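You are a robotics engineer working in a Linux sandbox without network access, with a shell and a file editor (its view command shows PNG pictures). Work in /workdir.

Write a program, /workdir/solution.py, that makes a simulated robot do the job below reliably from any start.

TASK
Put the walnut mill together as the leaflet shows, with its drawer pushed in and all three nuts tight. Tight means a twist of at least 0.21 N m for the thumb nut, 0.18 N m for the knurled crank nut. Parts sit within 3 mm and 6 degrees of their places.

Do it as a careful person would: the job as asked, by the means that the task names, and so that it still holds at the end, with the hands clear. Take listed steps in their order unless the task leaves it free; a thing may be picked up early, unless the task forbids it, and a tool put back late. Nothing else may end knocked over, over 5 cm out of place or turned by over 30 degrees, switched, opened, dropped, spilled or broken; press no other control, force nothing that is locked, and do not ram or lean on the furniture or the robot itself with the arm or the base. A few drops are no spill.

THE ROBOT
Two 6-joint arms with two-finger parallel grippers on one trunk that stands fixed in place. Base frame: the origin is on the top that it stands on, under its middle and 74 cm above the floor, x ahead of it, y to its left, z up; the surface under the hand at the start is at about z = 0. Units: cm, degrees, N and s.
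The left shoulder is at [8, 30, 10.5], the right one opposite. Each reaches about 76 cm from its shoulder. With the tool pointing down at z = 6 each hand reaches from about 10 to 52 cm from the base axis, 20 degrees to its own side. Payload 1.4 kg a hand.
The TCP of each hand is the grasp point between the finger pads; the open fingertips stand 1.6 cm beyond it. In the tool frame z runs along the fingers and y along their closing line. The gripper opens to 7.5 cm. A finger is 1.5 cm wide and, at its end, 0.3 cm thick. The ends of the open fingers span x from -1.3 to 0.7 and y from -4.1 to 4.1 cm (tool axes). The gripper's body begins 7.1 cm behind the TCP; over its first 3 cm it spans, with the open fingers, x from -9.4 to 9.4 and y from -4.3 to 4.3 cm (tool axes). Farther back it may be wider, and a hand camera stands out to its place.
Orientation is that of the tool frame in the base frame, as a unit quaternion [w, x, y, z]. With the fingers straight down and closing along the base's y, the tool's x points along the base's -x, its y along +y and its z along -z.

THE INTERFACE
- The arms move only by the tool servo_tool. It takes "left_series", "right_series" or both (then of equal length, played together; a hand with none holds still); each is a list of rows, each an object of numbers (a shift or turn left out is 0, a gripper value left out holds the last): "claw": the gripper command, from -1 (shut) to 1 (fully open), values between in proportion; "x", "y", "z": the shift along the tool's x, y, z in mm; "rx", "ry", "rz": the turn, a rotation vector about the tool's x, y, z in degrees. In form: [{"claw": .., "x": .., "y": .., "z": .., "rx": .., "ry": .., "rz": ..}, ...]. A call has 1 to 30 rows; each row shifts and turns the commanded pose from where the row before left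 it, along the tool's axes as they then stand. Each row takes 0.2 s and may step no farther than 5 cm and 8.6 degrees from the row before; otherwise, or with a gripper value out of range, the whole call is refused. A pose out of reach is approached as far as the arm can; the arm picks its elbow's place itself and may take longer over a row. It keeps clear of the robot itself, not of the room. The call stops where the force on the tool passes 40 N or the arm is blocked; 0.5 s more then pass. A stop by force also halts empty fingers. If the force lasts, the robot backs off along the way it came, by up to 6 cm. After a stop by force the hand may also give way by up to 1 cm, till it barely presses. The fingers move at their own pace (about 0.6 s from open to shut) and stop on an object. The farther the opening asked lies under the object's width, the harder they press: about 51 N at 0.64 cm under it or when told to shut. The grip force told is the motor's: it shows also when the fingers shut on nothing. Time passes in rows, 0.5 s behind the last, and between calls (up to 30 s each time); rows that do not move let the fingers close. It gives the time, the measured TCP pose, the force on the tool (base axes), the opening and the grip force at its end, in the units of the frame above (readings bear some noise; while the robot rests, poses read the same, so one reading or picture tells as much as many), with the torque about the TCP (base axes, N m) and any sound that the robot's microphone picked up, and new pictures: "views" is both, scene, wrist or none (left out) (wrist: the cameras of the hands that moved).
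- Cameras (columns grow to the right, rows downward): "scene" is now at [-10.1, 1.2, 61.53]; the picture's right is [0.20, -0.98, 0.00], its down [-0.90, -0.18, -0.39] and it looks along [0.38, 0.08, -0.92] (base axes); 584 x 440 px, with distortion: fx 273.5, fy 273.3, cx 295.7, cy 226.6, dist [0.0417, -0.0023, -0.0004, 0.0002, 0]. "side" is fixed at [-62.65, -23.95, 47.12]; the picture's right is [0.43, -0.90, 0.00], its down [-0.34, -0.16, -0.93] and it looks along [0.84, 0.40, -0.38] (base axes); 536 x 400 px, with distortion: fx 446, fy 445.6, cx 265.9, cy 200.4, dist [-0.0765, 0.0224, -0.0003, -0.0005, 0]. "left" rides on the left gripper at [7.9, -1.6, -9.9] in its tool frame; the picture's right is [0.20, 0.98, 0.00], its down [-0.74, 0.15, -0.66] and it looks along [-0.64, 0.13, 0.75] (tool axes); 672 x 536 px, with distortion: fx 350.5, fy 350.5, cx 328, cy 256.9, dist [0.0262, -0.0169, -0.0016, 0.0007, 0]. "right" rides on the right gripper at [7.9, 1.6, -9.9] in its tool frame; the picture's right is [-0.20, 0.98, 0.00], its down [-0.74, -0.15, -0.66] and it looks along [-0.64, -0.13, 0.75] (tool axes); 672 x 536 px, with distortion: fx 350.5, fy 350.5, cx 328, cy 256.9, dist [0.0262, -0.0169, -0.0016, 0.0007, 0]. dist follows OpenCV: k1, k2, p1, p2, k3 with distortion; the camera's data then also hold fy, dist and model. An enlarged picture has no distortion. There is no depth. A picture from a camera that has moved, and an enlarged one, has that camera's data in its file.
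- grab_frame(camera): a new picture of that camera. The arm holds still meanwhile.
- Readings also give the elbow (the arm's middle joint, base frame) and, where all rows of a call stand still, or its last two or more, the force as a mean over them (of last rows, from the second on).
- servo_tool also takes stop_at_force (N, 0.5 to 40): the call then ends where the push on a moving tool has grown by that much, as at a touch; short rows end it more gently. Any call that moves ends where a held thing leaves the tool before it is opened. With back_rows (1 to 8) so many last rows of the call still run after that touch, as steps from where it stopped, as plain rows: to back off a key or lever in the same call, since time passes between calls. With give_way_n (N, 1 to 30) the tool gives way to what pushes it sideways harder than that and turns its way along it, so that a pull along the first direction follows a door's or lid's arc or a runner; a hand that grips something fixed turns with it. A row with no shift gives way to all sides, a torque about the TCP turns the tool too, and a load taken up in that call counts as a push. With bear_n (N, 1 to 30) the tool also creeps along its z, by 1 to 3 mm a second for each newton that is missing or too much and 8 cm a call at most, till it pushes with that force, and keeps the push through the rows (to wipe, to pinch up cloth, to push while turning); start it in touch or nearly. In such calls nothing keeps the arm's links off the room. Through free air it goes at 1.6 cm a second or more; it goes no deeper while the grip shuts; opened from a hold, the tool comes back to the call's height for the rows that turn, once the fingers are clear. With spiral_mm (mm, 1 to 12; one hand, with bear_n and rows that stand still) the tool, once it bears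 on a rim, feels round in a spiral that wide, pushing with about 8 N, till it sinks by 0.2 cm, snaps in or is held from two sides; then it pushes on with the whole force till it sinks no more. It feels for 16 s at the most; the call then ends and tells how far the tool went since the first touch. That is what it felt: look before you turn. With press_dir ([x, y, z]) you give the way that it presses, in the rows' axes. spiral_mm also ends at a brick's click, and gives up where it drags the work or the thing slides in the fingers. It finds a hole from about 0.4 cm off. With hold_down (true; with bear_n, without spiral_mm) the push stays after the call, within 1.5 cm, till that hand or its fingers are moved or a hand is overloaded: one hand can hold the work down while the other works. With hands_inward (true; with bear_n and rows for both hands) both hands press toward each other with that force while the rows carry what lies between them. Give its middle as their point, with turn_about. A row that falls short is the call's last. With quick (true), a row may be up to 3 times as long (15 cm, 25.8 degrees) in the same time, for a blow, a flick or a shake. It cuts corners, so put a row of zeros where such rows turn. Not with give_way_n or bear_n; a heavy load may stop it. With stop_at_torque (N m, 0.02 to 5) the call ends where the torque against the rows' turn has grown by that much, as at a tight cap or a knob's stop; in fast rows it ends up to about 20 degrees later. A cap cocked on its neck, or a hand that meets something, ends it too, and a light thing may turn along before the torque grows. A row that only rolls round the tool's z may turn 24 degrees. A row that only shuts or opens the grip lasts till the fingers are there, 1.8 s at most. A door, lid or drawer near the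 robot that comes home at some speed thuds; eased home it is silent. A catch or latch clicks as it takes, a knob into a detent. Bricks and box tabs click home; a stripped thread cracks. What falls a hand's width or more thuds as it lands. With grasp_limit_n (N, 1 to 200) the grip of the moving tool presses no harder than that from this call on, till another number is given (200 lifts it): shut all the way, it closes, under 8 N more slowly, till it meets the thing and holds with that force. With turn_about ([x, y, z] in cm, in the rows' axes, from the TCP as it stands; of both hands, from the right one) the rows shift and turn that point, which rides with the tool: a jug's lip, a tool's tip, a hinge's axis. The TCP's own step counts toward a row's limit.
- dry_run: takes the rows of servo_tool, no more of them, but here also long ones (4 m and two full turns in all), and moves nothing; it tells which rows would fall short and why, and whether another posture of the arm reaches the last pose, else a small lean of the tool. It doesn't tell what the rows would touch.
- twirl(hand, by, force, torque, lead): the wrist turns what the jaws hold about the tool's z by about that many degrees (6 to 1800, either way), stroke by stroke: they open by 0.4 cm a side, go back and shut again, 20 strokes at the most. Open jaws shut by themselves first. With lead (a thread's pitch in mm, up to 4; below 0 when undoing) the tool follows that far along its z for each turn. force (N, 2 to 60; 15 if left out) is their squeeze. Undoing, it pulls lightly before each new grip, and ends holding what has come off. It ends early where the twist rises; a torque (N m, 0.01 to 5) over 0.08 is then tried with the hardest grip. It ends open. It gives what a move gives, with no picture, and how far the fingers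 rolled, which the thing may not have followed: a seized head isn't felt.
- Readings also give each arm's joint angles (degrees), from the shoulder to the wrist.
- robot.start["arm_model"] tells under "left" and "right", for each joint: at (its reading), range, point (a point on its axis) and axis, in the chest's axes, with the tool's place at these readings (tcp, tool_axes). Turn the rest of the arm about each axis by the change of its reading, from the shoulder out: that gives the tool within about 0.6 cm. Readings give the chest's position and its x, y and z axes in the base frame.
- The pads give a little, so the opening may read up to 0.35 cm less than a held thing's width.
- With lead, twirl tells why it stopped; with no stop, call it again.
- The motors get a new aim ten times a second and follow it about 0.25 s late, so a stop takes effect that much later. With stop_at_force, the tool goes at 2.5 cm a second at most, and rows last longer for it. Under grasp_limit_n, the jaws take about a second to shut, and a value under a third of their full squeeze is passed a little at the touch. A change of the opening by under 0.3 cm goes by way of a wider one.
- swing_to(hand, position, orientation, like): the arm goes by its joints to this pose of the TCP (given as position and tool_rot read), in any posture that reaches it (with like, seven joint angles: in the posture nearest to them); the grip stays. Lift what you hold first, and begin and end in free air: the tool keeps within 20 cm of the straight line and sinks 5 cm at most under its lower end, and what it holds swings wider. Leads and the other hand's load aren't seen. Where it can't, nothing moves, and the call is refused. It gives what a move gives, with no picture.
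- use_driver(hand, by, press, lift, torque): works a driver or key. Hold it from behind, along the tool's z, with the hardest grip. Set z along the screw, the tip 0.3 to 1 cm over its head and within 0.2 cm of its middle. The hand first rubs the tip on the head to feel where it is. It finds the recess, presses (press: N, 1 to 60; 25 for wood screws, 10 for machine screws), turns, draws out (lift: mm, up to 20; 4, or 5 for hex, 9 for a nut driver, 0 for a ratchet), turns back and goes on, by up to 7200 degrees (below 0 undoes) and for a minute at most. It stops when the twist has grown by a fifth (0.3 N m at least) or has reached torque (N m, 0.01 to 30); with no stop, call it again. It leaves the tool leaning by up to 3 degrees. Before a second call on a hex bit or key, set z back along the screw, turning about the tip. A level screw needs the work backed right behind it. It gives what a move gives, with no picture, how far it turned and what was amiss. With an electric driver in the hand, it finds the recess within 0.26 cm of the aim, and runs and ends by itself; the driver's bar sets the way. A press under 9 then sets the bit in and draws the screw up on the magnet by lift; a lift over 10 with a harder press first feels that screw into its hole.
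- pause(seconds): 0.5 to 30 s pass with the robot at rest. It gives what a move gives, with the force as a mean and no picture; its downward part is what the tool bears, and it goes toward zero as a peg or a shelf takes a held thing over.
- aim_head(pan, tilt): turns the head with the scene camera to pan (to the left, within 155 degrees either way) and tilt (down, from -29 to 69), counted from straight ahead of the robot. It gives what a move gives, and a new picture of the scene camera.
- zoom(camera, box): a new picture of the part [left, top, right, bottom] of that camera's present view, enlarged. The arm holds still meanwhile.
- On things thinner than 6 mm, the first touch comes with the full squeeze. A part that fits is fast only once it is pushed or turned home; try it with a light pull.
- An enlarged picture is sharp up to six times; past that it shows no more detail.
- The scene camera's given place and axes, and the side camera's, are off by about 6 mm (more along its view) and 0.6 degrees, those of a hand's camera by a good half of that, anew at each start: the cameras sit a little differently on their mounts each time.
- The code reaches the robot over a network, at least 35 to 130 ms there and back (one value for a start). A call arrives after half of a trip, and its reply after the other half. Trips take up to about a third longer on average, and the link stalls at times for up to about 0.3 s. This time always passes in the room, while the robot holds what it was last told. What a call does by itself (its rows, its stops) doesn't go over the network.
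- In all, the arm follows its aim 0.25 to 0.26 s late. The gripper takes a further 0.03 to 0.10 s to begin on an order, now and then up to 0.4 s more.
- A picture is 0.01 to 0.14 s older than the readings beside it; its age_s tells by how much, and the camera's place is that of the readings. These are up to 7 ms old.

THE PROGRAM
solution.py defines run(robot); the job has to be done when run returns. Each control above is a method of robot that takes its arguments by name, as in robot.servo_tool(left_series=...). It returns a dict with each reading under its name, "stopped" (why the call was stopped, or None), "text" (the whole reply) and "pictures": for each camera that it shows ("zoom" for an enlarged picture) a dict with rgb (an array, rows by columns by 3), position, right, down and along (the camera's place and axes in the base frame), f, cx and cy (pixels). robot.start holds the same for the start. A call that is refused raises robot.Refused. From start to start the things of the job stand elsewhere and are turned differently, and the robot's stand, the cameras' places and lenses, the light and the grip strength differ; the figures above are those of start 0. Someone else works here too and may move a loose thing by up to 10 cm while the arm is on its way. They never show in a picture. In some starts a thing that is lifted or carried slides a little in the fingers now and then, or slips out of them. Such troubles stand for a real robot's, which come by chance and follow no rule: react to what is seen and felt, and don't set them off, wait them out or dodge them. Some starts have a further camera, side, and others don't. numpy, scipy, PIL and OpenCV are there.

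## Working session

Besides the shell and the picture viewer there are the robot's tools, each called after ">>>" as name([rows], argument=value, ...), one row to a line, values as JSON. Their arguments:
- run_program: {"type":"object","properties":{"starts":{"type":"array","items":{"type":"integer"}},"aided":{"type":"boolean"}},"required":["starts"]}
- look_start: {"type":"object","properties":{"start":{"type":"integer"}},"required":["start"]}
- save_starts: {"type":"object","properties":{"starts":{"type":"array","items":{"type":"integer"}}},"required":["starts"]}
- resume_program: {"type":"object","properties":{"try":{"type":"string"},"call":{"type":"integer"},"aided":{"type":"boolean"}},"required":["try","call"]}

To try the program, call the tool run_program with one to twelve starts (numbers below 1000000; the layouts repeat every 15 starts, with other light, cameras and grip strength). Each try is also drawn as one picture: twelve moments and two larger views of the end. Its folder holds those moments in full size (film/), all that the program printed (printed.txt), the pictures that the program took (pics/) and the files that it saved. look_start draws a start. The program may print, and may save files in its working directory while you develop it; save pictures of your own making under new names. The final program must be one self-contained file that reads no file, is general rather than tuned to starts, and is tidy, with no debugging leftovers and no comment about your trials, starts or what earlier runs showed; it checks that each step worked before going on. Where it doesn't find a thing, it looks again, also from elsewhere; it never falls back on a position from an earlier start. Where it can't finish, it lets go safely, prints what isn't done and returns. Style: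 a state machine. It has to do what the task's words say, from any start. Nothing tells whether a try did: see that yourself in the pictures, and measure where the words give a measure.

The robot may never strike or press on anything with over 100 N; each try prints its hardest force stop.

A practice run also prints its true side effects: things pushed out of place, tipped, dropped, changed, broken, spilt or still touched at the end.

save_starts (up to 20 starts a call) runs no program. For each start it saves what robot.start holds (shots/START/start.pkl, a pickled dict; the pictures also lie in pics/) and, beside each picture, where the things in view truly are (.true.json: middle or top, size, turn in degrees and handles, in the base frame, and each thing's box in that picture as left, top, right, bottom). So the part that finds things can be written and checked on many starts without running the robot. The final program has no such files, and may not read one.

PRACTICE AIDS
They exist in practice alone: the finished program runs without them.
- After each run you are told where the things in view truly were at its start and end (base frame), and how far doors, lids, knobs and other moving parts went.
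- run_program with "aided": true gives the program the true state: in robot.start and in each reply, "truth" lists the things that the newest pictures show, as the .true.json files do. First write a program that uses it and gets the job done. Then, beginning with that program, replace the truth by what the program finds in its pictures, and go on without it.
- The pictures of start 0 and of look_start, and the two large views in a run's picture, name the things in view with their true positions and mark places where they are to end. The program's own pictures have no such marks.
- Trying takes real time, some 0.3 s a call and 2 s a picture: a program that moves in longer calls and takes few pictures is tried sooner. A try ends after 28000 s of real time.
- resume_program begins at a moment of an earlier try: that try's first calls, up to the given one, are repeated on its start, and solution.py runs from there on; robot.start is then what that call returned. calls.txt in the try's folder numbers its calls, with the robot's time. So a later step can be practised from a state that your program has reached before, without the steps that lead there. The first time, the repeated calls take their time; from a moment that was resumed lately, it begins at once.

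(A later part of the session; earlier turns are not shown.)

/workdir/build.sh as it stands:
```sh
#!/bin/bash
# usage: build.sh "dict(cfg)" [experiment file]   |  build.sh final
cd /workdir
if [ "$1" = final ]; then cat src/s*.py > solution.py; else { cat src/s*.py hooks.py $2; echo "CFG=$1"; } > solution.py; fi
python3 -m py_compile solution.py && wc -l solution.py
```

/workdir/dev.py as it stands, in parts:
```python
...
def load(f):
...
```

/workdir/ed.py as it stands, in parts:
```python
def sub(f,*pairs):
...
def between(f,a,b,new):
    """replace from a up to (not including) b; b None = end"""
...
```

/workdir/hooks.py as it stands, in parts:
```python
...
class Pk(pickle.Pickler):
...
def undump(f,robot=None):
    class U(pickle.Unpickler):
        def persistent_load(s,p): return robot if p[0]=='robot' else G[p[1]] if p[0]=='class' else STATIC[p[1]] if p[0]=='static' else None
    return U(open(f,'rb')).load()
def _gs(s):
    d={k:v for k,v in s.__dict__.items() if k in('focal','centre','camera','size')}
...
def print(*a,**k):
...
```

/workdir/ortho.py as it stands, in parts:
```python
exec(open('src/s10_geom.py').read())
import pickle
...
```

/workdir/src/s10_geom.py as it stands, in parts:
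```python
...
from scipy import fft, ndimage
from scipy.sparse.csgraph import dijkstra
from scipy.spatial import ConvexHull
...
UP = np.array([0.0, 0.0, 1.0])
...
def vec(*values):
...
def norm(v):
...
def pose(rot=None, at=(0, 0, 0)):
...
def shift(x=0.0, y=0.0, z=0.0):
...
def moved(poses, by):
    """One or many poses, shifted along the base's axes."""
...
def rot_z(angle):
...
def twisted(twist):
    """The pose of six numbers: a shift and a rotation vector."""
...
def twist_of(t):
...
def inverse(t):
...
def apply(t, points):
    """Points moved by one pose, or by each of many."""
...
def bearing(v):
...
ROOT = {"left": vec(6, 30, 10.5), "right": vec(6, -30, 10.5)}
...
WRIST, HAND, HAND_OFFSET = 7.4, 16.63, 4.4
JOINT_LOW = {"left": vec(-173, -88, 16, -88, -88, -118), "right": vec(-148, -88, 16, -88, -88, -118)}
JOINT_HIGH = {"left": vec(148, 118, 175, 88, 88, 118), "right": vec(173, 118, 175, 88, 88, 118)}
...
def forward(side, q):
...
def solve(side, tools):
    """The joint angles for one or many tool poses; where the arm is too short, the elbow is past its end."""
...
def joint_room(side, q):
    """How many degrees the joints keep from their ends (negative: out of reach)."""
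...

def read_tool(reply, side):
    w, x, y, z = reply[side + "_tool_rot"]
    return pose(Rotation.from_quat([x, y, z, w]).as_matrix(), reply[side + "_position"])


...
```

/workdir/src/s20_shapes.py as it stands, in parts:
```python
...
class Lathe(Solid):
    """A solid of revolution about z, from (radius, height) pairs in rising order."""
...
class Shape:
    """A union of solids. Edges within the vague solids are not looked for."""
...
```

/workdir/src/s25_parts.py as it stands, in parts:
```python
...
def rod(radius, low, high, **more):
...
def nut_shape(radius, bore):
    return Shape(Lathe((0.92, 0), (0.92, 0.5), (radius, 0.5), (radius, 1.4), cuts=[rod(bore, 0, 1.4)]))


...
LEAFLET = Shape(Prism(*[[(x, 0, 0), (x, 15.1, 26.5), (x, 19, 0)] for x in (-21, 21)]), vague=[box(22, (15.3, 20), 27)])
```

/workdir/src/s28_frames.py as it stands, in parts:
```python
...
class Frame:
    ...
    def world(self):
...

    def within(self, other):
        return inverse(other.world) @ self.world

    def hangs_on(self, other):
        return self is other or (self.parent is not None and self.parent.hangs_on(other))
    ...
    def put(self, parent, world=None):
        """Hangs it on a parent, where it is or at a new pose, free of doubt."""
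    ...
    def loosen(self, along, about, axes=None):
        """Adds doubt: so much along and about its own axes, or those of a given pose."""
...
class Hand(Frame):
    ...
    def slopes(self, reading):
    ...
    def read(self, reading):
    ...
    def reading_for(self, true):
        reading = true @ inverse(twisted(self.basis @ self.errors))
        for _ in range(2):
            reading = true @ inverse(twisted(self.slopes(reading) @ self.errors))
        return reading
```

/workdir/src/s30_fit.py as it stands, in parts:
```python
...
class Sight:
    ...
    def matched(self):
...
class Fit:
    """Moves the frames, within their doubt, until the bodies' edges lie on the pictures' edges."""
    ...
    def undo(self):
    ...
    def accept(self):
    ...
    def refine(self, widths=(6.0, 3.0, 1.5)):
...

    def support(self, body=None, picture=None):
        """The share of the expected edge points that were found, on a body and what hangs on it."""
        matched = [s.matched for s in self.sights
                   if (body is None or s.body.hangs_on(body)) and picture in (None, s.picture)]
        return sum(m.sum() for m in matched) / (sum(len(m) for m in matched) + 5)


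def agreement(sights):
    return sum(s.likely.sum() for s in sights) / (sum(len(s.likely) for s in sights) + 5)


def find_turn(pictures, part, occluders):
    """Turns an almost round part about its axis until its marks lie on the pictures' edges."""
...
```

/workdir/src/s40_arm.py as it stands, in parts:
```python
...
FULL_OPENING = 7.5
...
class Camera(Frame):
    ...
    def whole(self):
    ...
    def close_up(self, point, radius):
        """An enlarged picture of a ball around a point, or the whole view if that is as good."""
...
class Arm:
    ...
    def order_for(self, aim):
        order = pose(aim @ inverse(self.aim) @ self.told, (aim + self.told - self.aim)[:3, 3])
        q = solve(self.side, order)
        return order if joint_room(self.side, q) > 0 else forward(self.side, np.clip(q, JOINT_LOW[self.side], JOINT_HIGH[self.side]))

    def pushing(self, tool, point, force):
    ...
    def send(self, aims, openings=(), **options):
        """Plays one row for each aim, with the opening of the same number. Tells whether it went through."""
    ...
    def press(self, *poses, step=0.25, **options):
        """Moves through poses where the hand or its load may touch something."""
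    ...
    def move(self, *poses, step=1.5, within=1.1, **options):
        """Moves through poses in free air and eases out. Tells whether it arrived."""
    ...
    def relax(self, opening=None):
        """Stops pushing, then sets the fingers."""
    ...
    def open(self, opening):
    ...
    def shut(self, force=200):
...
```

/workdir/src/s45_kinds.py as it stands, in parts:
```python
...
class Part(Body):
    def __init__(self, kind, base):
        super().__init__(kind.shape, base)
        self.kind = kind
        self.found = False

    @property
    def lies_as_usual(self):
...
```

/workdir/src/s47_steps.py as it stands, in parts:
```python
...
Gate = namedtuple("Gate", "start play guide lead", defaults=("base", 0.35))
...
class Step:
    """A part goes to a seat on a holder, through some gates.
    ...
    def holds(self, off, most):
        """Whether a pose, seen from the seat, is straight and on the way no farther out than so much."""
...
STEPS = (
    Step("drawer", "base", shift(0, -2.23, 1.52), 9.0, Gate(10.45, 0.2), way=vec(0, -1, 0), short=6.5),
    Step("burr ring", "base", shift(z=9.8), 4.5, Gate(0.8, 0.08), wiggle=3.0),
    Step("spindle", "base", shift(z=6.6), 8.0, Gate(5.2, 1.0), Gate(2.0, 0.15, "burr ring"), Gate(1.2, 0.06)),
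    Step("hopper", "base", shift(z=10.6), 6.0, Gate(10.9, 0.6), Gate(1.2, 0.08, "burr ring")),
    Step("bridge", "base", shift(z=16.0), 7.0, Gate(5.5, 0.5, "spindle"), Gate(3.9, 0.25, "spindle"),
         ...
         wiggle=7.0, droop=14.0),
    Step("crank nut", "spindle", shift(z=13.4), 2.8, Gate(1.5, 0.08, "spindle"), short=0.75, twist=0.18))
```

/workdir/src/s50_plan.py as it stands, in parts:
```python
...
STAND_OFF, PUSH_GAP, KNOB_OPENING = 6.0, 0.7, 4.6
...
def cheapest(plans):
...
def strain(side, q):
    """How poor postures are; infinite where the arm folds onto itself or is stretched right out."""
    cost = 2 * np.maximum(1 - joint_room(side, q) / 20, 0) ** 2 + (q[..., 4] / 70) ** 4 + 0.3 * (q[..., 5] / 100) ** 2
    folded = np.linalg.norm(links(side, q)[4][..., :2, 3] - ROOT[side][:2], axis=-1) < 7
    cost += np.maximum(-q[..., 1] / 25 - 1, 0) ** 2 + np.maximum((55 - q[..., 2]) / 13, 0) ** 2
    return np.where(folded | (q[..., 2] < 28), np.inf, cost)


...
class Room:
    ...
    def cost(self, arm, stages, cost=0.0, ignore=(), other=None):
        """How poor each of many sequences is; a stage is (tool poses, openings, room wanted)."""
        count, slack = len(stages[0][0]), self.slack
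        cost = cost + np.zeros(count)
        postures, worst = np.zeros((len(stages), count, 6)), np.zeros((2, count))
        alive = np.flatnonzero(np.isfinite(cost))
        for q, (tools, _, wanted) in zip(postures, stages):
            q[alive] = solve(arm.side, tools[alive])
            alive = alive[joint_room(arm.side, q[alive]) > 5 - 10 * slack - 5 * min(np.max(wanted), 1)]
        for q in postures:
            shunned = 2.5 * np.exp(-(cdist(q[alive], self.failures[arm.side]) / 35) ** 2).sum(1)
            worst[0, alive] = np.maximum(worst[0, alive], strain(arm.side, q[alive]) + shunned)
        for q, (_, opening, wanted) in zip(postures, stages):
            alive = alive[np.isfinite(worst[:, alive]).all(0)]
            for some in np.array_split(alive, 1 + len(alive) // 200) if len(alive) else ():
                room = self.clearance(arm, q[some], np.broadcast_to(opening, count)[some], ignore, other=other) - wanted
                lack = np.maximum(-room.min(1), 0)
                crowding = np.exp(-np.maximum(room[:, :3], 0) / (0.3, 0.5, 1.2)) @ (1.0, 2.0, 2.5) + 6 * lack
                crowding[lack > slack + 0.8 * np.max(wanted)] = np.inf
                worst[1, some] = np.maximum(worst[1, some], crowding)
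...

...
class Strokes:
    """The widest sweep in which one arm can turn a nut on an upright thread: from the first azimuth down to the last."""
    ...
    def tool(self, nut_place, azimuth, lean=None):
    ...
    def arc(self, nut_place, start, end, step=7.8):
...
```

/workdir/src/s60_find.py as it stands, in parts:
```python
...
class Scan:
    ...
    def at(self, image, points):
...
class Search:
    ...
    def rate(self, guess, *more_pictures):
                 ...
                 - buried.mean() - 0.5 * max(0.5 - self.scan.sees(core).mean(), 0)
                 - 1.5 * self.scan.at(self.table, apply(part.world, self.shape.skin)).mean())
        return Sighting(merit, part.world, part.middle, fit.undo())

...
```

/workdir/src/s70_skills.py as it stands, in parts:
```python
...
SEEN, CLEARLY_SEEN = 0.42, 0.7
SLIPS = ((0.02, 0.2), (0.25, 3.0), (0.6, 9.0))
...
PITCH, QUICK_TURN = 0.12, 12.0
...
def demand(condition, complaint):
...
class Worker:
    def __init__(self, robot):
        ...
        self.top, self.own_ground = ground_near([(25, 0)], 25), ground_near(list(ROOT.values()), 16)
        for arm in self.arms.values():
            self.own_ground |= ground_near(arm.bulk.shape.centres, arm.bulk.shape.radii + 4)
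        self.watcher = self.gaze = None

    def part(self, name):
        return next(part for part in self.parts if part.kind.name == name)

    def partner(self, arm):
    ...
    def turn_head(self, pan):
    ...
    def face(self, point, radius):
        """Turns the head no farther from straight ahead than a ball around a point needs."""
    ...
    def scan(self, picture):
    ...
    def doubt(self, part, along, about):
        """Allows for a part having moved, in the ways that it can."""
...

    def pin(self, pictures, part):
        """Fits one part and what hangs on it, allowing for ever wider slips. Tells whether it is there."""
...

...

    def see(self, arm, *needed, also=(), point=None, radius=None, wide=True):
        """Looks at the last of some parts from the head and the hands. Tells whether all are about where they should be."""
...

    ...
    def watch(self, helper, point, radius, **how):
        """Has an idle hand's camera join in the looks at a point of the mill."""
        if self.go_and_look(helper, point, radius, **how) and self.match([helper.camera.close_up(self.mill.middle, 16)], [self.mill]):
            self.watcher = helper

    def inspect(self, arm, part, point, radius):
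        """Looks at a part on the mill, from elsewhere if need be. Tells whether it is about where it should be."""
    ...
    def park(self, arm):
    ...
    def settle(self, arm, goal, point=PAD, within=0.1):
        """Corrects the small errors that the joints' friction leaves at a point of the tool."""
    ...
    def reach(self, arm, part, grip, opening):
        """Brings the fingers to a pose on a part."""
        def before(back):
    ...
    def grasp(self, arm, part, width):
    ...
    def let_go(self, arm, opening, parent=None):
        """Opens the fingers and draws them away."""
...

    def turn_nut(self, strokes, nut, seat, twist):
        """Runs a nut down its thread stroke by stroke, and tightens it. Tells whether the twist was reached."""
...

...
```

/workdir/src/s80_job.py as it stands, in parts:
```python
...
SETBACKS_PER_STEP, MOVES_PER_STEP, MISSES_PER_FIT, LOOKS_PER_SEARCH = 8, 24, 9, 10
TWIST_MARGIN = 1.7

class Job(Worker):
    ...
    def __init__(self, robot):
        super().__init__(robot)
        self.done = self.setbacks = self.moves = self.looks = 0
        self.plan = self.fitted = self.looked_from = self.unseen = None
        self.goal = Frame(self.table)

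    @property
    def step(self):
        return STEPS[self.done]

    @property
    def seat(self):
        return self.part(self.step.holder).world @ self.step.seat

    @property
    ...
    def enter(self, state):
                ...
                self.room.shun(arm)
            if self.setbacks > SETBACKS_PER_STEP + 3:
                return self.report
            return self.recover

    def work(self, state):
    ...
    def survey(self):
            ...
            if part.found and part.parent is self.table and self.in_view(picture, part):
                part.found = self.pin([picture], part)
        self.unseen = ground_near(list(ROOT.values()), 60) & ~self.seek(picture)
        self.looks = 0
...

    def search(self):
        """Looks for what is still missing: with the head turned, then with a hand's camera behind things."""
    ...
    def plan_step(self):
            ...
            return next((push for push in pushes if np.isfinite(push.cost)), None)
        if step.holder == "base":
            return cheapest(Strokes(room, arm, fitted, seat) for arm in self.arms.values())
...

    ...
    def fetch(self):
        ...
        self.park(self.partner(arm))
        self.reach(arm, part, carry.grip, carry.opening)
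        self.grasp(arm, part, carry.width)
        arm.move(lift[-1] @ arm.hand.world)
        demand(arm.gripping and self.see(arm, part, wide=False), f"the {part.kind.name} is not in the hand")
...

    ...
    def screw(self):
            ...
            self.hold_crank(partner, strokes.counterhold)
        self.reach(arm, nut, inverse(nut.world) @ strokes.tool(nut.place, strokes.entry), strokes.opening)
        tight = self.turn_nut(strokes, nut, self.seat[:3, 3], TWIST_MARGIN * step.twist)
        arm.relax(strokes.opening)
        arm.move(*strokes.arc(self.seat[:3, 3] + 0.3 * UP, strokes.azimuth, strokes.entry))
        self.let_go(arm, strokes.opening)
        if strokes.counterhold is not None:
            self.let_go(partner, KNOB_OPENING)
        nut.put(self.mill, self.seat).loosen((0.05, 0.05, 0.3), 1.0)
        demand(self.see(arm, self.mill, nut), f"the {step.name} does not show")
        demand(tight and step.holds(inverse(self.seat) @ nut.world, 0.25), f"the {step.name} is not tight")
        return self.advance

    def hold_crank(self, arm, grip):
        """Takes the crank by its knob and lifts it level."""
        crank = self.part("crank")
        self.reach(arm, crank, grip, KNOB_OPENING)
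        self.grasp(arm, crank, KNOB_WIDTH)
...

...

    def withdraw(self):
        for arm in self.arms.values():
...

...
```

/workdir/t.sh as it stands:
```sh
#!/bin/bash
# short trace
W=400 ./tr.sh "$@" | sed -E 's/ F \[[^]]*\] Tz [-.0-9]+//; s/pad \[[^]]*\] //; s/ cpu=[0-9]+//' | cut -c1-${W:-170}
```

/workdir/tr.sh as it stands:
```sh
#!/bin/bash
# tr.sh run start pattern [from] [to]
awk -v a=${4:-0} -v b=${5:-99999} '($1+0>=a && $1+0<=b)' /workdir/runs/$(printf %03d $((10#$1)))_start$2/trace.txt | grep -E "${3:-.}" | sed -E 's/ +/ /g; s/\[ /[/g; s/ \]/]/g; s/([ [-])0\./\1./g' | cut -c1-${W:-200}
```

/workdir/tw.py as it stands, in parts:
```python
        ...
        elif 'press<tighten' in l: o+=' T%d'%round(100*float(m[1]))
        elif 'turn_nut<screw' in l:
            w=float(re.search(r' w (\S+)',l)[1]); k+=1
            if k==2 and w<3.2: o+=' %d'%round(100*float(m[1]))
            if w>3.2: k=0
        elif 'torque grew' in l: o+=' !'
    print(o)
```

```bash
cd /workdir && cp -r src bak/src_g && cat ed.py && head -30 src/s10_geom.py && cat > /tmp/e.py <<'E'
from ed import *
sub('s25_parts','''    return Shape(Lathe((0.92, 0), (0.92, 0.5), (radius, 0.5), (radius, 1.4), cuts=[rod(bore, 0, 1.4)]))''',
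'''    collar = 0.62 * radius
    return Shape(Lathe((collar, 0), (collar, 0.5), (radius, 0.5), (radius, 1.4), cuts=[rod(bore, 0, 1.4)]))''')
sub('s47_steps','''Step("crank nut", "spindle", shift(z=13.4), 2.8, Gate(1.5, 0.08, "spindle"), short=0.75, twist=0.18))''',
'''Step("crank nut", "base", shift(z=20.0), 2.8, Gate(1.5, 0.08, "spindle"), short=0.6, twist=0.18))''')
sub('s10_geom','''def read_tool(reply, side):''','''def within_reach(side, tool):
    """The nearest tool pose that the joints allow; the tool turns rather than leaves its place."""
    q, low, high = solve(side, tool), JOINT_LOW[side], JOINT_HIGH[side]
    if joint_room(side, q) > 0:
        return tool

    def miss(joints):
        return twist_of(inverse(tool) @ forward(side, joints)) * np.repeat((1, 0.1), 3)

    return forward(side, least_squares(miss, np.clip(q, low + 0.1, high - 0.1), bounds=(low, high), max_nfev=30).x)


def read_tool(reply, side):''','from scipy.sparse','from scipy.optimize import least_squares\nfrom scipy.sparse',
'vec(-173, -88, 16,','vec(-173, -88, 24,','vec(-148, -88, 16,','vec(-148, -88, 24,')
sub('s40_arm','''        order = pose(aim @ inverse(self.aim) @ self.told, (aim + self.told - self.aim)[:3, 3])
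        q = solve(self.side, order)
        return order if joint_room(self.side, q) > 0 else forward(self.side, np.clip(q, JOINT_LOW[self.side], JOINT_HIGH[self.side]))
''','''        return within_reach(self.side, pose(aim @ inverse(self.aim) @ self.told, (aim + self.told - self.aim)[:3, 3]))
''')
sub('s28_frames','''    def within(self, other):
        return inverse(other.world) @ self.world

''','','''            reading = true @ inverse(twisted(self.slopes(reading) @ self.errors))
        return reading
''','''            reading = true @ inverse(twisted(self.slopes(reading) @ self.errors))
        return reading

    @property
    def misreading(self):
        """By how much the joints read off when the arm reaches far out over the table."""
        q = vec(bearing(vec(45, 0, 0) - ROOT[self.side]), 20, 60, 55, 0, 0)
        return solve(self.side, self.reading_for(forward(self.side, q))) - q
''')
sub('s50_plan','np.maximum((55 - q[..., 2]) / 13, 0) ** 2','np.maximum((62 - q[..., 2]) / 13, 0) ** 2',
'count, slack = len(stages[0][0]), self.slack','count, slack, misreading = len(stages[0][0]), self.slack, arm.hand.misreading',
'joint_room(arm.side, q[alive]) > 5','joint_room(arm.side, q[alive] + misreading) > 5',
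'strain(arm.side, q[alive]) + shunned','strain(arm.side, q[alive] + misreading) + shunned')
between('s30_fit','    def support(self','def agreement','''    def matches(self, body=None, picture=None):
        """For each expected edge point on a body and what hangs on it, whether it was found."""
        return [found for s in self.sights if (body is None or s.body.hangs_on(body)) and picture in (None, s.picture)
                for found in s.matched]

    def support(self, *of):
        matches = self.matches(*of)
        return np.count_nonzero(matches) / (len(matches) + 5)


''')
sub('s45_kinds','''        self.found = False
''','''        self.found = False
        self.missed_at = []
''')
sub('s60_find','''                 - 1.5 * self.scan.at(self.table, apply(part.world, self.shape.skin)).mean())''',
'''                 - 1.5 * self.scan.at(self.table, apply(part.world, self.shape.skin)).mean()
                 - 0.07 * min(sum(norm(part.middle - spot) < 1.5 for spot in part.missed_at), 3))''')
between('s70_skills','    def pin(self','    def see(self','''    def pin(self, pictures, part, least=SEEN):
        """Fits one part and what hangs on it, allowing for ever wider slips. Tells whether it is there."""
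        pairs = [(picture, body) for picture in pictures for body in self.parts if body.hangs_on(part)]
        corners, merits = apply(part.local, part.shape.corners), {}
        for slip in SLIPS:
            self.doubt(part, *slip)
            fit = Fit(pairs, self.occluders).search()
            moved_by = np.linalg.norm(apply(part.local, part.shape.corners) - corners, axis=1).max()
            merits[fit.undo()] = agreement(fit.sights) - 0.025 * len(merits) - min(0.08 * moved_by, 0.12)
        best = max(merits, key=merits.get)
        if best.support() < least:
            part.belief.covariance = next(iter(merits)).prior
            return False
        best.accept()
        return True

    def recognise(self, part, guesses):
        """Looks from the head for a part at some poses on the mill. Tells whether it is at one of them."""
        first, middles = part.world, apply(np.array(guesses), part.shape.middle)
        middle = middles.mean(0)
        radius = part.shape.radius + np.linalg.norm(middles - middle, axis=1).max() + 1
        self.face(middle, radius)
        picture = self.scene.close_up(middle, radius)

        def merit(guess):
            self.doubt(part.put(part.parent, guess), 0.2, 5)
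            return agreement(Fit([(picture, part)], self.occluders).search(600).undo().sights)

        if self.pin([picture], part.put(part.parent, max(guesses, key=merit)), least=0.62):
            return True
        self.doubt(part.put(part.parent, first), *SLIPS[1])
        return False

    def match(self, pictures, needed, also=()):
        """Fits all that shows to pictures. Tells whether the needed parts are there, of which the last must show.

        They and some others may have moved.
        """
        crank = self.part("crank")
        movable = list(dict.fromkeys([*needed, *also] + [crank] * (crank.parent is self.mill)))
        for part in dict.fromkeys([self.mill, *movable]):
            self.doubt(part, *SLIPS[0])
        fingers = [finger for arm in self.arms.values() if arm.camera is pictures[-1].camera for finger in arm.fingers.values()]
        near = [part for part in self.parts if norm(part.middle - pictures[-1].camera.place) < 45 and part.shape is not LEAFLET]
        bodies = [part for part in self.parts if part.found and (part in near or any(map(part.hangs_on, movable)))] + fingers
        fit = Fit([(picture, body) for picture in pictures for body in bodies], self.occluders).search()
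        shown = [part for part in movable if part in needed[-1:] or len(fit.matches(part)) > 50]
        unsure = [part for part in shown if fit.support(part) < CLEARLY_SEEN - 0.1 * (part is self.mill)]
        fit.sights = [s for s in fit.sights if s.matched.mean() > SEEN and not any(map(s.body.hangs_on, unsure))]
        fit.refine((1.5,)).accept()
        if not all(self.pin(pictures, part) or part not in needed for part in unsure):
            return False
        for part in needed:
            if part.kind.marks and find_turn(pictures, part, self.occluders):
                self.pin(pictures, part)
        return True

''')
sub('s70_skills','''self.match([helper.camera.close_up(self.mill.middle, 16)], [self.mill]):''','''self.see(helper, self.mill, radius=14, wide=False):''')
s=open('src/s70_skills.py').read()
s=s[:s.index('    def turn_nut(')]+'''    def regrip(self, strokes, nut, place, force):
        """Opens the fingers, goes back to where a stroke begins and shuts them on the nut."""
        arm = strokes.arm
        back = [arm.hand.reading_for(tool) for tool in strokes.arc(place, strokes.azimuth, strokes.first, QUICK_TURN)]
        free = arm.send([arm.hand.reading] * 2 + back + back[-1:], [None, strokes.opening], quick=True)
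        demand(free and norm(arm.lag) < 1.5, f"the fingers met something at the {nut.kind.name}")
        if norm(arm.lag) > 0.3:
            arm.aim = arm.hand.reading
            self.settle(arm, strokes.tool(place, strokes.first), within=0.2)
        arm.shut(force)
        demand(abs(arm.width - nut.kind.pinches[0][1]) < 0.5, f"the fingers missed the {nut.kind.name}")

    def turn_nut(self, strokes, nut, seat, twist):
        """Runs a nut down its thread stroke by stroke, and tightens it. Tells whether the twist was reached."""
        arm, snug, idle, felt = strokes.arm, False, [0.1], []
        height = float(np.clip(nut.place[2] - seat[2], 0, 1))
        while height > -3 * PITCH:
            place = seat + UP * max(height, 0)
            self.regrip(strokes, nut, place, 200 if snug else 30)
            if not snug:
                ahead = strokes.arc(place - 0.2 * UP, strokes.first, strokes.last, QUICK_TURN)
                snug = not arm.send([arm.hand.reading_for(tool) for tool in ahead], quick=True, stop_at_torque=0.2)
                idle += [arm.twist] * (not snug)
            elif self.tighten(strokes, place, felt, np.median(idle), twist):
                return True
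            else:
                snug = np.mean(felt[-6:]) > 0.05
            height -= PITCH * max(strokes.first - strokes.azimuth, 20) / 360
        return False

    def tighten(self, strokes, place, felt, idle, twist):
        """One stroke in small steps. Tells whether the twist has risen by so much over what the nut took before."""
        for azimuth in np.arange(strokes.first - 5, strokes.last - 1, -5):
            strokes.arm.press(strokes.tool(place, azimuth + 2.5), strokes.tool(place, azimuth))
            felt.append(strokes.arm.twist - idle)
            dragging = np.clip(np.median([0] + felt[-24:-7]), 0, 0.25)
            if len(felt) > 2 and np.mean(felt[-3:]) > dragging + twist:
                return True
        return False
'''
open('src/s70_skills.py','w').write(s)
sub('s80_job','TWIST_MARGIN = 1.7','TWIST_MARGIN = 1.8','if step.holder == "base":','if step.name == "thumb nut":',
'''            if self.setbacks > SETBACKS_PER_STEP + 3:
                return self.report
            return self.recover
''','''            if state == self.give_up:
                return self.report
            return self.recover if self.setbacks <= SETBACKS_PER_STEP + 3 else self.give_up
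''',
'''        for arm in self.arms.values():
            self.park(arm)
        self.turn_head(0)
''','''        for arm in self.arms.values():
            self.park(arm)
        crank = self.part("crank")
        if crank.parent is self.mill:
            self.recognise(crank, self.resting_poses(STEPS[-2], [0.0]))
        self.turn_head(0)
''',
'''        self.looks = 0
        return self.search
''','''        self.looks = 0
        if isinstance(self.plan, Carry) and self.plan.final and not self.plan.part.found:
            heights = [self.step.short] + [gate.start for gate in self.step.gates]
            self.plan.part.found = self.recognise(self.plan.part, self.resting_poses(self.step, heights))
        return self.search

    def resting_poses(self, step, heights):
        """Where a step's part may have come to rest on its way to the seat."""
        seat, way = self.part(step.holder).world @ step.seat, self.mill.world[:3, :3] @ step.way
        return [moved(seat @ rot_z(angle) @ step.droop, height * way)
                for angle in range(0, 360, 15 if step.name == "crank" else 360) for height in heights]
''',
'''        self.reach(arm, part, carry.grip, carry.opening)
        self.grasp(arm, part, carry.width)
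''','''        part.missed_at.append(part.middle)
        self.reach(arm, part, carry.grip, carry.opening)
        self.grasp(arm, part, carry.width)
        part.missed_at.clear()
''',
'''                part.found = self.pin([picture], part)
''','''                part.found = (len(part.missed_at) < 2 or part.middle[2] > 8) and self.pin([picture], part)
''')
between('s80_job','        self.reach(arm, nut, inverse(nut.world)','    def hold_crank','''        self.reach(arm, nut, inverse(nut.world) @ strokes.tool(nut.place, strokes.entry), strokes.opening)
        arm.move(*strokes.arc(nut.place, strokes.entry, strokes.first))
        demand(self.see(arm, self.mill, nut, radius=4, wide=False), f"the {step.name} is not where it was")
        seat = vec(*nut.place[:2], self.seat[2, 3])
        tight = self.turn_nut(strokes, nut, seat, TWIST_MARGIN * step.twist)
        arm.relax(strokes.opening)
        arm.move(*strokes.arc(seat + 0.3 * UP, strokes.azimuth, strokes.entry))
        self.let_go(arm, strokes.opening)
        if strokes.counterhold is not None:
            self.let_go(partner, KNOB_OPENING)
        nut.put(self.mill, self.seat).loosen((0.05, 0.05, 0.3), 1.0)
        demand(self.inspect(arm, nut, nut.middle, 2.0), f"the {step.name} does not show")
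        demand(tight and step.holds(inverse(self.seat) @ nut.world, 0.25), f"the {step.name} is not tight")
        return self.advance

''')
sub('s80_job','''    def withdraw(self):''','''    def give_up(self):
        """Lowers what a hand still holds until something bears it, and lets go."""
        for arm in self.arms.values():
            while arm.held and arm.held.corners[:, 2].min() > 0 and arm.move(moved(arm.hand.world, -UP), within=0):
                pass
            self.let_go(arm, min(arm.width + 1.5, FULL_OPENING))
        return self.report

    def withdraw(self):''')
E
PYTHONPATH=. python3 /tmp/e.py
```

```text
def sub(f,*pairs):
    f='/workdir/'+f; s=open(f).read()
    for a,b in zip(pairs[::2],pairs[1::2]):
        assert s.count(a)==1,(f,s.count(a),a[:80])
        s=s.replace(a,b)
    open(f,'w').write(s)
def between(f,a,b,new):
    """replace from a up to (not including) b; b None = end"""
    f='/workdir/'+f; s=open(f).read(); assert s.count(a)==1,(f,s.count(a),a)
    i=s.index(a); j=len(s) if b is None else s.index(b,i+1)
    open(f,'w').write(s[:i]+new+s[j:])
import math
from collections import namedtuple
from contextlib import contextmanager
from functools import cached_property
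from itertools import product

import cv2
import numpy as np
from scipy import fft, ndimage
from scipy.sparse.csgraph import dijkstra
from scipy.spatial import ConvexHull
from scipy.spatial.distance import cdist
from scipy.spatial.transform import Rotation

# ----------------------------------------------------------------------------
# Geometry. Lengths are in cm, angles in degrees, poses are 4 x 4 matrices.
# ----------------------------------------------------------------------------

UP = np.array([0.0, 0.0, 1.0])
SIDES = ("left", "right")
RANDOM = np.random.default_rng(0)


def vec(*values):
    return np.array(values, float)


def norm(v):
    return float(np.linalg.norm(v))
Traceback (most recent call last):
  File "/tmp/e.py", line 2, in <module>
    sub('s25_parts','''    return Shape(Lathe((0.92, 0), (0.92, 0.5), (radius, 0.5), (radius, 1.4), cuts=[rod(bore, 0, 1.4)]))''',
    ~~~^^^^^^^^^^^^^^^^^^^^^^^^^^^^^^^^^^^^^^^^^^^^^^^^^^^^^^^^^^^^^^^^^^^^^^^^^^^^^^^^^^^^^^^^^^^^^^^^^^^^^^^^^^^^^^^^^^^^^^^^^^^
  File "/workdir/ed.py", line 2, in sub
    f='/workdir/'+f; s=open(f).read()
                       ~~~~^^^
FileNotFoundError: [Errno 2] No such file or directory: '/workdir/s25_parts'
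```

```bash
cd /workdir && sed -i "s|f='/workdir/'+f;|f='/workdir/'+(f if '.' in f else 'src/'+f+'.py');|" ed.py && PYTHONPATH=. python3 /tmp/e.py && python3 - <<'E'
from ed import *
sub('hooks.py',"    return U(open(f,'rb')).load()\n","    r=U(open(f,'rb')).load()\n    for p in r[0].parts: p.__dict__.setdefault('missed_at',[])\n    return r\n")
sub('tw.py',"""        elif 'turn_nut<screw' in l:
            w=float(re.search(r' w (\\S+)',l)[1]); k+=1
            if k==2 and w<3.2: o+=' %d'%round(100*float(m[1]))
            if w>3.2: k=0
""","""        elif 'turn_nut<screw' in l: o+=' %d'%round(100*float(m[1]))
        elif 'shut<regrip' in l and 'T' in o[-4:]: o+=' |'
""")
E
./build.sh "dict(until='s.setbacks>=3 or time.time()-t0>1500',resume='/workdir/runs/022_start37/ck/0783_choose.pkl')"
```

```text
2814 solution.py
```

>>> resume_program(try="022_start37", call=783)

```text
start 37: the program ran to its end; ended at 1620 s after 306 calls; force stops 0; side effects: none; picture: runs/024_start37/film.png
truly, at the start (base frame, cm): walnut mill base middle [41.8, 8.0, 9.4], turned 150.0 degrees; nut drawer middle [43.7, 35.6, 2.3], turned -153.0 degrees; burr ring middle [26.3, 25.6, 1.0], turned 71.0 degrees; burr spindle middle [24.8, 14.9, 1.2], turned 127.0 degrees; mill hopper middle [64.3, 29.5, 2.7], turned 124.0 degrees; bridge bar middle [36.6, -27.3, 0.5], turned 169.0 degrees; brass bushing middle [37.0, 25.5, 1.1], turned -28.0 degrees; mill crank middle [13.8, -5.0, 2.2], turned 54.0 degrees; thumb nut middle [16.3, 5.8, 0.7], turned 120.0 degrees; thumb nut middle [6.6, -14.4, 0.7], turned 100.0 degrees; knurled crank nut middle [17.2, 22.9, 0.7], turned -54.0 degrees; bag of walnuts middle [20.5, -38.9, 9.5], turned -147.0 degrees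; spindle block middle [30.1, -6.0, 1.5], turned -135.0 degrees; leaflet middle [60.4, -5.5, 13.3], turned -138.0 degrees; tea tin middle [2.5, -59.8, 5.8], turned -124.0 degrees
truly, at the end (base frame, cm): walnut mill base middle [41.8, 8.0, 9.4], turned 150.0 degrees; burr ring middle [40.6, 5.8, 10.8], turned -29.0 degrees; burr spindle middle [40.7, 5.9, 14.1], turned -43.0 degrees; mill hopper middle [40.5, 5.7, 13.3], turned 47.0 degrees; bridge bar middle [40.6, 5.8, 16.5], turned 149.0 degrees; brass bushing middle [40.7, 5.9, 17.2], turned -106.0 degrees; mill crank middle [43.3, 9.2, 21.4], turned 52.0 degrees; thumb nut middle [36.0, 8.5, 17.7], turned 24.0 degrees; thumb nut middle [45.2, 3.2, 17.7], turned -156.0 degrees; knurled crank nut middle [40.7, 5.9, 20.7], turned -173.0 degrees; bag of walnuts middle [20.5, -38.9, 9.5], turned -147.0 degrees; spindle block middle [30.1, -6.0, 1.5], turned -135.0 degrees; leaflet middle [60.4, -5.5, 13.3], turned -138.0 degrees
The mill is put together.
```

```bash
cd /workdir; python3 tw.py 24; ./t.sh 024 37 'STATE|PRINT|!!' | cut -c1-150; W=150 ./tr.sh 024 37 '.' 930 | grep -v -E "^9[6-9]|^10[0-4]" | tail -70
```

```text
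024_start37
 868 crank: 8 6 10 10 15 4 11 10 15 11 9 18 15 12 8 13 17 ! -23 T8 T9 T13 T11 T12 T10 T10 T12 T15 T14 T10 T5 T11 T20 T9 T10 T11 T15 | 11 4 15 ! -25 T14 T11 T17 T8 T6 T11 T17 T12 T11 T11 T17 T13 T12 T18 T10 T12 T8 T10 | ! -24 T4 T3 T5 T10 T11 T-2 T12 T17 T11 T-2 T15 T12 T13 T15 T12 T14 T7 T12 | 5 ! -7 T48 T21 T38 T27 T16 T23 T47 T28 T36 T11 T52 T40 T45 T41 T55 T83
783 STATE choose crank t=0 
783 STATE fetch crank t=7 crank left cost 3.3 final True w 2.6 q [-72. 24. 104. 32. 36. 59.] -> [-29. 13. 76. 59. 23. 32.]
796 STATE insert crank t=32 
825 STATE choose crank t=88 
825 STATE advance crank t=88 
825 STATE choose crank nut t=88 
825 STATE fetch crank nut t=91 crank nut right cost 5.6 final True w 2.54 q [77. 32. 97. 6. -6. -5.] -> [45. 18. 72. 45. -4. -4.]
841 STATE insert crank nut t=122 
868 STATE choose crank nut t=177 
868 STATE screw crank nut t=178 
966 !! stopped in row 2 (right hand): the torque grew by the amount asked; the commanded pose is now the measured one
1004 !! stopped in row 2 (right hand): the torque grew by the amount asked; the commanded pose is now the measured one
1029 !! stopped in row 2 (right hand): the torque grew by the amount asked; the commanded pose is now the measured one
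1059 !! stopped in row 6 (right hand): the torque grew by the amount asked; the commanded pose is now the measured one
1087 STATE advance crank nut t=1101 
1087 STATE choose crank nut t=1101 
1087 STATE withdraw crank nut t=1101 
1089 STATE report crank nut t=1109 
1089 PRINT The mill is put together.
934 move<settle r 3 pad [40.63 5.06 21.34] lag [.07 -.11 -.48] w 4.11 F [.2 -.3 .5] Tz -.01 
935 move<settle r 1 pad [40.7 5.05 21.47] lag [.1 -.1 -.11] w 4.11 F [-12.5 -4.9 -7.2] Tz .01 
936 shut<regrip r 2 pad [40.76 5.13 21.44] lag [.06 .08 -.02] w 2.52 F [-1.5 . .6] Tz .01 
937 turn_nut<screw r 8 pad [40.48 5.41 21.5] lag [-.12 .22 .03] w 2.52 F [-2.5 -9. -1.] Tz .11 
938 regrip<turn_nut r 11 pad [40.54 5.34 21.91] lag [-.01 .14 .31] w 4.11 F [4.7 2.8 4.8] Tz -.02 
939 move<settle r 1 pad [40.64 5.21 21.26] lag [.05 -.02 -.39] w 4.11 F [3.5 1.4 1.8] Tz -.01 
940 shut<regrip r 2 pad [40.75 5.24 21.25] lag [.12 .04 -.02] w 2.52 F [.1 .3 .3] Tz .01 
941 turn_nut<screw r 8 pad [40.47 5.38 21.32] lag [-.13 .19 -.12] w 2.52 F [-4.5 -9. .] Tz .09 
942 regrip<turn_nut r 11 pad [40.49 5.18 22.09] lag [-.07 .01 .51] w 4.11 F [-7. -2.1 -5.5] Tz -.08 
943 move<settle r 1 pad [40.46 5.15 21.59] lag [-.1 -.03 -.1] w 4.11 F [.1 .2 3.2] Tz -.08 
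944 shut<regrip r 2 pad [40.65 5.15 21.45] lag [.18 -. -.13] w 2.5 F [.9 .4 1.2] Tz .02 
945 turn_nut<screw r 8 pad [40.55 5.38 21.5] lag [-.04 .19 .09] w 2.5 F [-4.6 -9.8 .1] Tz .18 
946 regrip<turn_nut r 11 pad [40.75 5.13 21.71] lag [.18 -.06 .16] w 4.08 F [-2.7 -1.9 .7] Tz -.08 
947 shut<regrip r 2 pad [40.78 5.19 21.33] lag [.2 . -.2] w 2.52 F [-2.8 -1.4 .3] Tz .02 
948 turn_nut<screw r 8 pad [40.61 5.31 21.41] lag [.02 .12 .02] w 2.52 F [-4.7 -9.1 -1.8] Tz .15 
949 regrip<turn_nut r 11 pad [40.6 5.14 21.66] lag [.04 -.05 .14] w 4.11 F [9.9 4.8 5.] Tz .0 
950 shut<regrip r 2 pad [40.69 5.17 21.23] lag [.12 -.02 -.27] w 2.52 F [1. .1 1.5] Tz .01 
951 turn_nut<screw r 8 pad [40.49 5.42 21.3] lag [-.1 .23 -.06] w 2.52 F [-2.6 -7.9 .4] Tz .12 
952 regrip<turn_nut r 11 pad [40.54 5.26 21.71] lag [-.02 .07 .21] w 4.11 F [.5 1.1 1.5] Tz -.02 
953 shut<regrip r 2 pad [40.73 5.26 21.28] lag [.17 .07 -.2] w 2.5 F [-2.5 -.1 -.4] Tz -.03 
954 turn_nut<screw r 8 pad [40.66 5.33 21.34] lag [.05 .13 .03] w 2.5 F [-3.8 -7.2 .2] Tz .08 
955 regrip<turn_nut r 11 pad [40.61 5.06 21.92] lag [.04 -.13 .45] w 4.11 F [1.6 1. 3.3] Tz -.03 
956 move<settle r 1 pad [40.57 5.21 21.01] lag [-.02 .05 -.54] w 4.11 F [.4 .4 1.4] Tz .0 
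957 move<settle r 1 pad [40.56 5.26 21.17] lag [-.03 .07 -.17] w 4.11 F [-4.9 -1.3 -1.8] Tz -.01 
958 shut<regrip r 2 pad [40.67 5.25 21.25] lag [.11 -.01 .07] w 2.47 F [-3.2 -.9 .] Tz .01 
959 turn_nut<screw r 8 pad [40.58 5.37 21.3] lag [-.01 .18 .] w 2.47 F [-3.6 -9. .3] Tz .13 
1050 press<tighten r 2 pad [40.6 5.15 21.47] lag [.01 .01 .15] w 2.42 F [-3.2 -8.9 -3.7] Tz .12 
1051 regrip<turn_nut r 11 pad [40.45 5. 21.63] lag [-.12 -.18 .42] w 4.11 F [-.8 -.7 .6] Tz -.01 
1052 move<settle r 1 pad [40.68 5.04 20.76] lag [.1 -.11 -.49] w 4.11 F [-9.1 -4.4 -6.4] Tz -.06 
1053 move<settle r 1 pad [40.67 5.25 20.92] lag [.07 .1 -.19] w 4.11 F [.3 1.2 -.8] Tz .01 
1054 shut<regrip r 2 pad [40.69 5.24 21.05] lag [.02 -.01 .13] w 2.44 F [.3 .1 .7] Tz -.03 
1055 turn_nut<screw r 8 pad [40.54 5.21 21.17] lag [-.06 .03 .09] w 2.44 F [1.8 4.1 1.5] Tz .05 
1056 regrip<turn_nut r 11 pad [40.48 5.2 21.78] lag [-.07 .02 .55] w 4.16 F [-1.9 -1. .2] Tz -.06 
1057 move<settle r 3 pad [40.52 5.22 21.14] lag [-.05 .03 -.16] w 4.16 F [.5 .4 1.7] Tz -.03 
1058 shut<regrip r 2 pad [40.75 5.29 21.1] lag [.23 .07 -.05] w 2.47 F [-.7 -.1 .] Tz -.02 
1059 !! stopped in row 6 (right hand): the torque grew by the amount asked; the commanded pose is now the measured one
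1059 turn_nut<screw r 8 pad [40.63 5.26 21.13] lag [. . .] w 2.47 F [2.6 2.6 2.2] Tz -.07 
1060 regrip<turn_nut r 8 pad [40.27 5.12 21.75] lag [-.27 -.04 .51] w 4.16 F [.9 .2 2.2] Tz -.03 
1061 move<settle r 3 pad [40.58 5.16 20.94] lag [.05 -.01 -.35] w 4.16 F [-1.1 -.2 .1] Tz -.02 
1062 shut<regrip r 2 pad [40.73 5.08 20.95] lag [.14 -.08 .01] w 2.47 F [-1.2 -.9 -.5] Tz -.08 
1063 press<tighten r 2 pad [40.5 5.2 20.99] lag [-.11 .02 -.17] w 2.47 F [6.3 .7 3.8] Tz .48 
1064 press<tighten r 2 pad [40.51 5.25 20.97] lag [-.11 .07 -.19] w 2.5 F [1.9 .1 1.6] Tz .21 
1065 press<tighten r 2 pad [40.48 5.25 20.98] lag [-.15 .06 -.17] w 2.5 F [8.4 1.8 5.3] Tz .38 
1066 press<tighten r 2 pad [40.49 5.24 21.] lag [-.14 .05 -.16] w 2.5 F [3.7 1.7 3.8] Tz .27 
1067 press<tighten r 2 pad [40.46 5.26 21.] lag [-.17 .08 -.15] w 2.5 F [1.7 .1 1.2] Tz .16 
1068 press<tighten r 2 pad [40.41 5.21 21.01] lag [-.2 .04 -.17] w 2.5 F [2.6 .6 2.5] Tz .23 
1069 press<tighten r 2 pad [40.36 5.27 20.99] lag [-.25 .09 -.19] w 2.5 F [-5.5 -6.4 -1.] Tz .47 
1070 press<tighten r 2 pad [40.38 5.28 21.01] lag [-.23 .11 -.17] w 2.5 F [.5 .1 1.] Tz .28 
1071 press<tighten r 2 pad [40.35 5.3 21.02] lag [-.26 .12 -.17] w 2.5 F [4.7 2.2 5.1] Tz .36 
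1072 press<tighten r 2 pad [40.41 5.24 21.03] lag [-.2 .07 -.17] w 2.5 F [.9 1.1 2.2] Tz .11 
1073 press<tighten r 2 pad [40.27 5.26 20.99] lag [-.36 .11 -.22] w 2.5 F [-4.5 -6.7 -.1] Tz .52 
1074 press<tighten r 2 pad [40.16 5.22 21.04] lag [-.45 .05 -.17] w 2.5 F [-2.4 -4.6 .2] Tz .4 
1075 press<tighten r 2 pad [40.08 5.23 21.03] lag [-.53 .06 -.19] w 2.47 F [-5.7 -8.6 .5] Tz .45 
1076 press<tighten r 2 pad [40.07 5.17 21.04] lag [-.54 -. -.18] w 2.44 F [-2.1 -3.8 -.6] Tz .41 
1077 press<tighten r 2 pad [40. 5.17 21.08] lag [-.62 -.01 -.15] w 2.42 F [-1.8 -3.8 -.1] Tz .55 
1078 press<tighten r 2 pad [39.91 5.21 21.12] lag [-.72 .03 -.12] w 2.44 F [1.5 2.5 4.6] Tz .83 
1079 relax<screw r 4 pad [40.05 5.18 21.01] lag [.13 -.01 -.12] w 4.16 F [-.1 1. .5] Tz -.04 
1080 move<screw r 3 pad [40.71 5.45 21.12] lag [.12 .27 -.36] w 4.16 F [2.3 2.6 3.9] Tz .0 
1081 relax<let_go r 4 pad [40.81 5.36 21.14] lag [.09 -.09 .02] w 4.16 F [1.1 1.5 .8] Tz .01 
1082 move<let_go r 7 pad [38.36 3.8 26.23] lag [-.01 -.07 -.21] w 4.16 F [.2 -.5 -1.4] Tz .04 
1083 relax<let_go l 4 pad [45.47 12.1 22.09] lag [-.23 .18 -.01] w 4.58 F [.1 .2 -.6] Tz -.08 
1084 move<let_go l 7 pad [43.56 15.88 25.92] lag [.28 -.06 -.19] w 4.58 F [.6 -.2 -2.] Tz .05 
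1087 LOOK True 4 crank n=0.71 .9/0.6/0.7 dhand [.05 -.03 .02] dlocal [-.03 -.23 .06 .31 .79 2.49] 
1087 STATE advance crank nut t=1101 cpu=41 
1087 STATE choose crank nut t=1101 cpu=41 
1087 STATE withdraw crank nut t=1101 cpu=41 
1088 move<travel l 20 pad [31.58 41.93 35.26] lag [-.47 -.11 -.18] w 4.58 F [.1 -1.1 -2.2] Tz -.03 
1089 move<travel r 17 pad [35.04 -32.6 23.82] lag [.17 -.08 .24] w 4.16 F [1.5 1.1 -.4] Tz -.12 
1089 STATE report crank nut t=1109 cpu=41 
1089 PRINT The mill is put together.
```

View /workdir/runs/024_start37/film.png

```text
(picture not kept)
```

```bash
cd /workdir && cat > exp/x4.py <<'E'
def curve(s,R):
    for nut in [p for p in s.parts if p.kind.name=='thumb nut']:
        st=cheapest(Strokes(s.room,a,nut,nut.place) for a in s.arms.values()); arm=st.arm
        s.park(s.partner(arm)); s.reach(arm,nut,inverse(nut.world)@st.tool(nut.place,st.entry),st.opening)
        arm.move(*st.arc(nut.place,st.entry,st.first)); s.see(arm,s.mill,nut,radius=4,wide=False); place=nut.place
        def yaw():
            arm.camera.whole(); T=[t for t in R.truth if t['name']=='thumb nut']
            return min(T,key=lambda t:norm(t['centre']-nut.middle))['yaw'] if T else None
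        print('nut',place,arm.side,st.lean,st.first,st.last,yaw())
        s.regrip(st,nut,place,200); print('shut',round(arm.twist,2),yaw())
        for az in np.arange(st.first-4,max(st.last,st.first-101),-4):
            arm.press(st.tool(place,az+2),st.tool(place,az)); a=arm.twist; txt=arm.reply['text']
            arm.send([arm.aim]*3); b=arm.twist; txt+=arm.reply['text']
            print(f'{st.first-az:.0f} {st.first-st.azimuth:.0f} {a:.2f} {b:.2f} {yaw()}','CRACK'*('crack' in txt))
            if 'crack' in txt: break
        arm.relax(st.opening); arm.move(*st.arc(place+.3*UP,st.azimuth,st.entry)); s.let_go(arm,st.opening)
E
./build.sh "dict(exp='curve',resume='/workdir/runs/022_start37/ck/0783_choose.pkl')" exp/x4.py
```

```text
2830 solution.py
```

>>> resume_program(try="022_start37", call=783, aided=true)

```text
start 37: the program ran to its end; ended at 1286 s after 162 calls; force stops 0; side effects: none; picture: runs/025_start37/film.png
truly, at the start (base frame, cm): walnut mill base middle [41.8, 8.0, 9.4], turned 150.0 degrees; nut drawer middle [43.7, 35.6, 2.3], turned -153.0 degrees; burr ring middle [26.3, 25.6, 1.0], turned 71.0 degrees; burr spindle middle [24.8, 14.9, 1.2], turned 127.0 degrees; mill hopper middle [64.3, 29.5, 2.7], turned 124.0 degrees; bridge bar middle [36.6, -27.3, 0.5], turned 169.0 degrees; brass bushing middle [37.0, 25.5, 1.1], turned -28.0 degrees; mill crank middle [13.8, -5.0, 2.2], turned 54.0 degrees; thumb nut middle [16.3, 5.8, 0.7], turned 120.0 degrees; thumb nut middle [6.6, -14.4, 0.7], turned 100.0 degrees; knurled crank nut middle [17.2, 22.9, 0.7], turned -54.0 degrees; bag of walnuts middle [20.5, -38.9, 9.5], turned -147.0 degrees; spindle block middle [30.1, -6.0, 1.5], turned -135.0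 degrees; leaflet middle [60.4, -5.5, 13.3], turned -138.0 degrees; tea tin middle [2.5, -59.8, 5.8], turned -124.0 degrees
truly, at the end (base frame, cm): walnut mill base middle [41.7, 8.1, 9.4], turned 148.0 degrees; nut drawer middle [41.6, 7.9, 3.9], turned 148.0 degrees; burr ring middle [40.3, 5.9, 10.8], turned -32.0 degrees; burr spindle middle [40.4, 5.9, 14.1], turned -8.0 degrees; mill hopper middle [40.3, 5.9, 13.3], turned 45.0 degrees; bridge bar middle [40.4, 5.9, 16.5], turned 147.0 degrees; brass bushing middle [40.4, 5.9, 17.2], turned -104.0 degrees; mill crank middle [16.0, -9.6, 2.2], turned 19.0 degrees; thumb nut middle [35.9, 8.8, 17.7], turned -28.0 degrees; thumb nut middle [44.8, 3.1, 17.7], turned -170.0 degrees; knurled crank nut middle [17.2, 22.9, 0.7], turned -54.0 degrees; bag of walnuts middle [20.5, -38.9, 9.5], turned -147.0 degrees; spindle block middle [30.1, -6.0, 1.5], turned -135.0 degrees; leaflet middle [60.4, -5.5, 13.3], turned -138.0 degrees
nut [45.21  2.78 17.03] left 36 2.775808277268119 -64.72419172273189 -157.0
shut 0.01 -157.0
4 1 0.37 0.32 -158.0 
8 5 0.41 0.37 -162.0 
12 9 0.48 0.36 -165.0 
16 12 0.87 0.68 -169.0 
20 15 1.17 0.90 -169.0 
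24 18 1.10 0.96 -169.0 
28 22 0.99 0.90 -169.0 
32 27 0.85 0.68 -169.0 
36 32 0.73 0.54 -169.0 
40 36 0.84 0.74 -169.0 
44 38 1.28 1.14 -169.0 
48 41 1.30 1.27 -169.0 
52 46 1.15 1.13 -169.0 
56 51 1.01 0.98 -169.0 
60 55 0.88 0.90 -169.0 
64 60 0.73 0.66 -169.0 
nut [35.92  8.06 17.04] left 36 23.828754909966605 -96.1712450900334 23.0
shut 0.12 23.0
4 1 0.71 0.58 23.0 
8 5 0.79 0.49 23.0 
12 9 0.61 0.50 23.0 
16 12 0.67 0.42 23.0 
20 16 1.03 0.82 23.0 
24 19 0.96 1.08 23.0 
28 23 0.89 0.89 22.0 
32 28 0.75 1.05 19.0 
36 32 1.04 0.66 16.0 
40 37 0.44 0.47 12.0 
44 41 0.27 0.41 8.0 
48 45 0.21 0.48 5.0 
52 49 0.47 0.41 1.0 
56 53 0.37 0.23 -3.0 
60 55 0.83 0.86 -4.0 
64 62 0.31 0.23 -10.0 
68 66 0.25 0.33 -14.0 
72 69 0.48 0.28 -17.0 
76 71 0.91 0.79 -17.0 
80 77 0.73 0.50 -20.0 
84 80 0.90 0.59 -20.0 
88 84 0.88 0.79 -20.0 
92 89 0.31 0.21 -23.0 
96 94 0.30 0.24 -27.0 
100 97 0.79 0.84 -28.0
```

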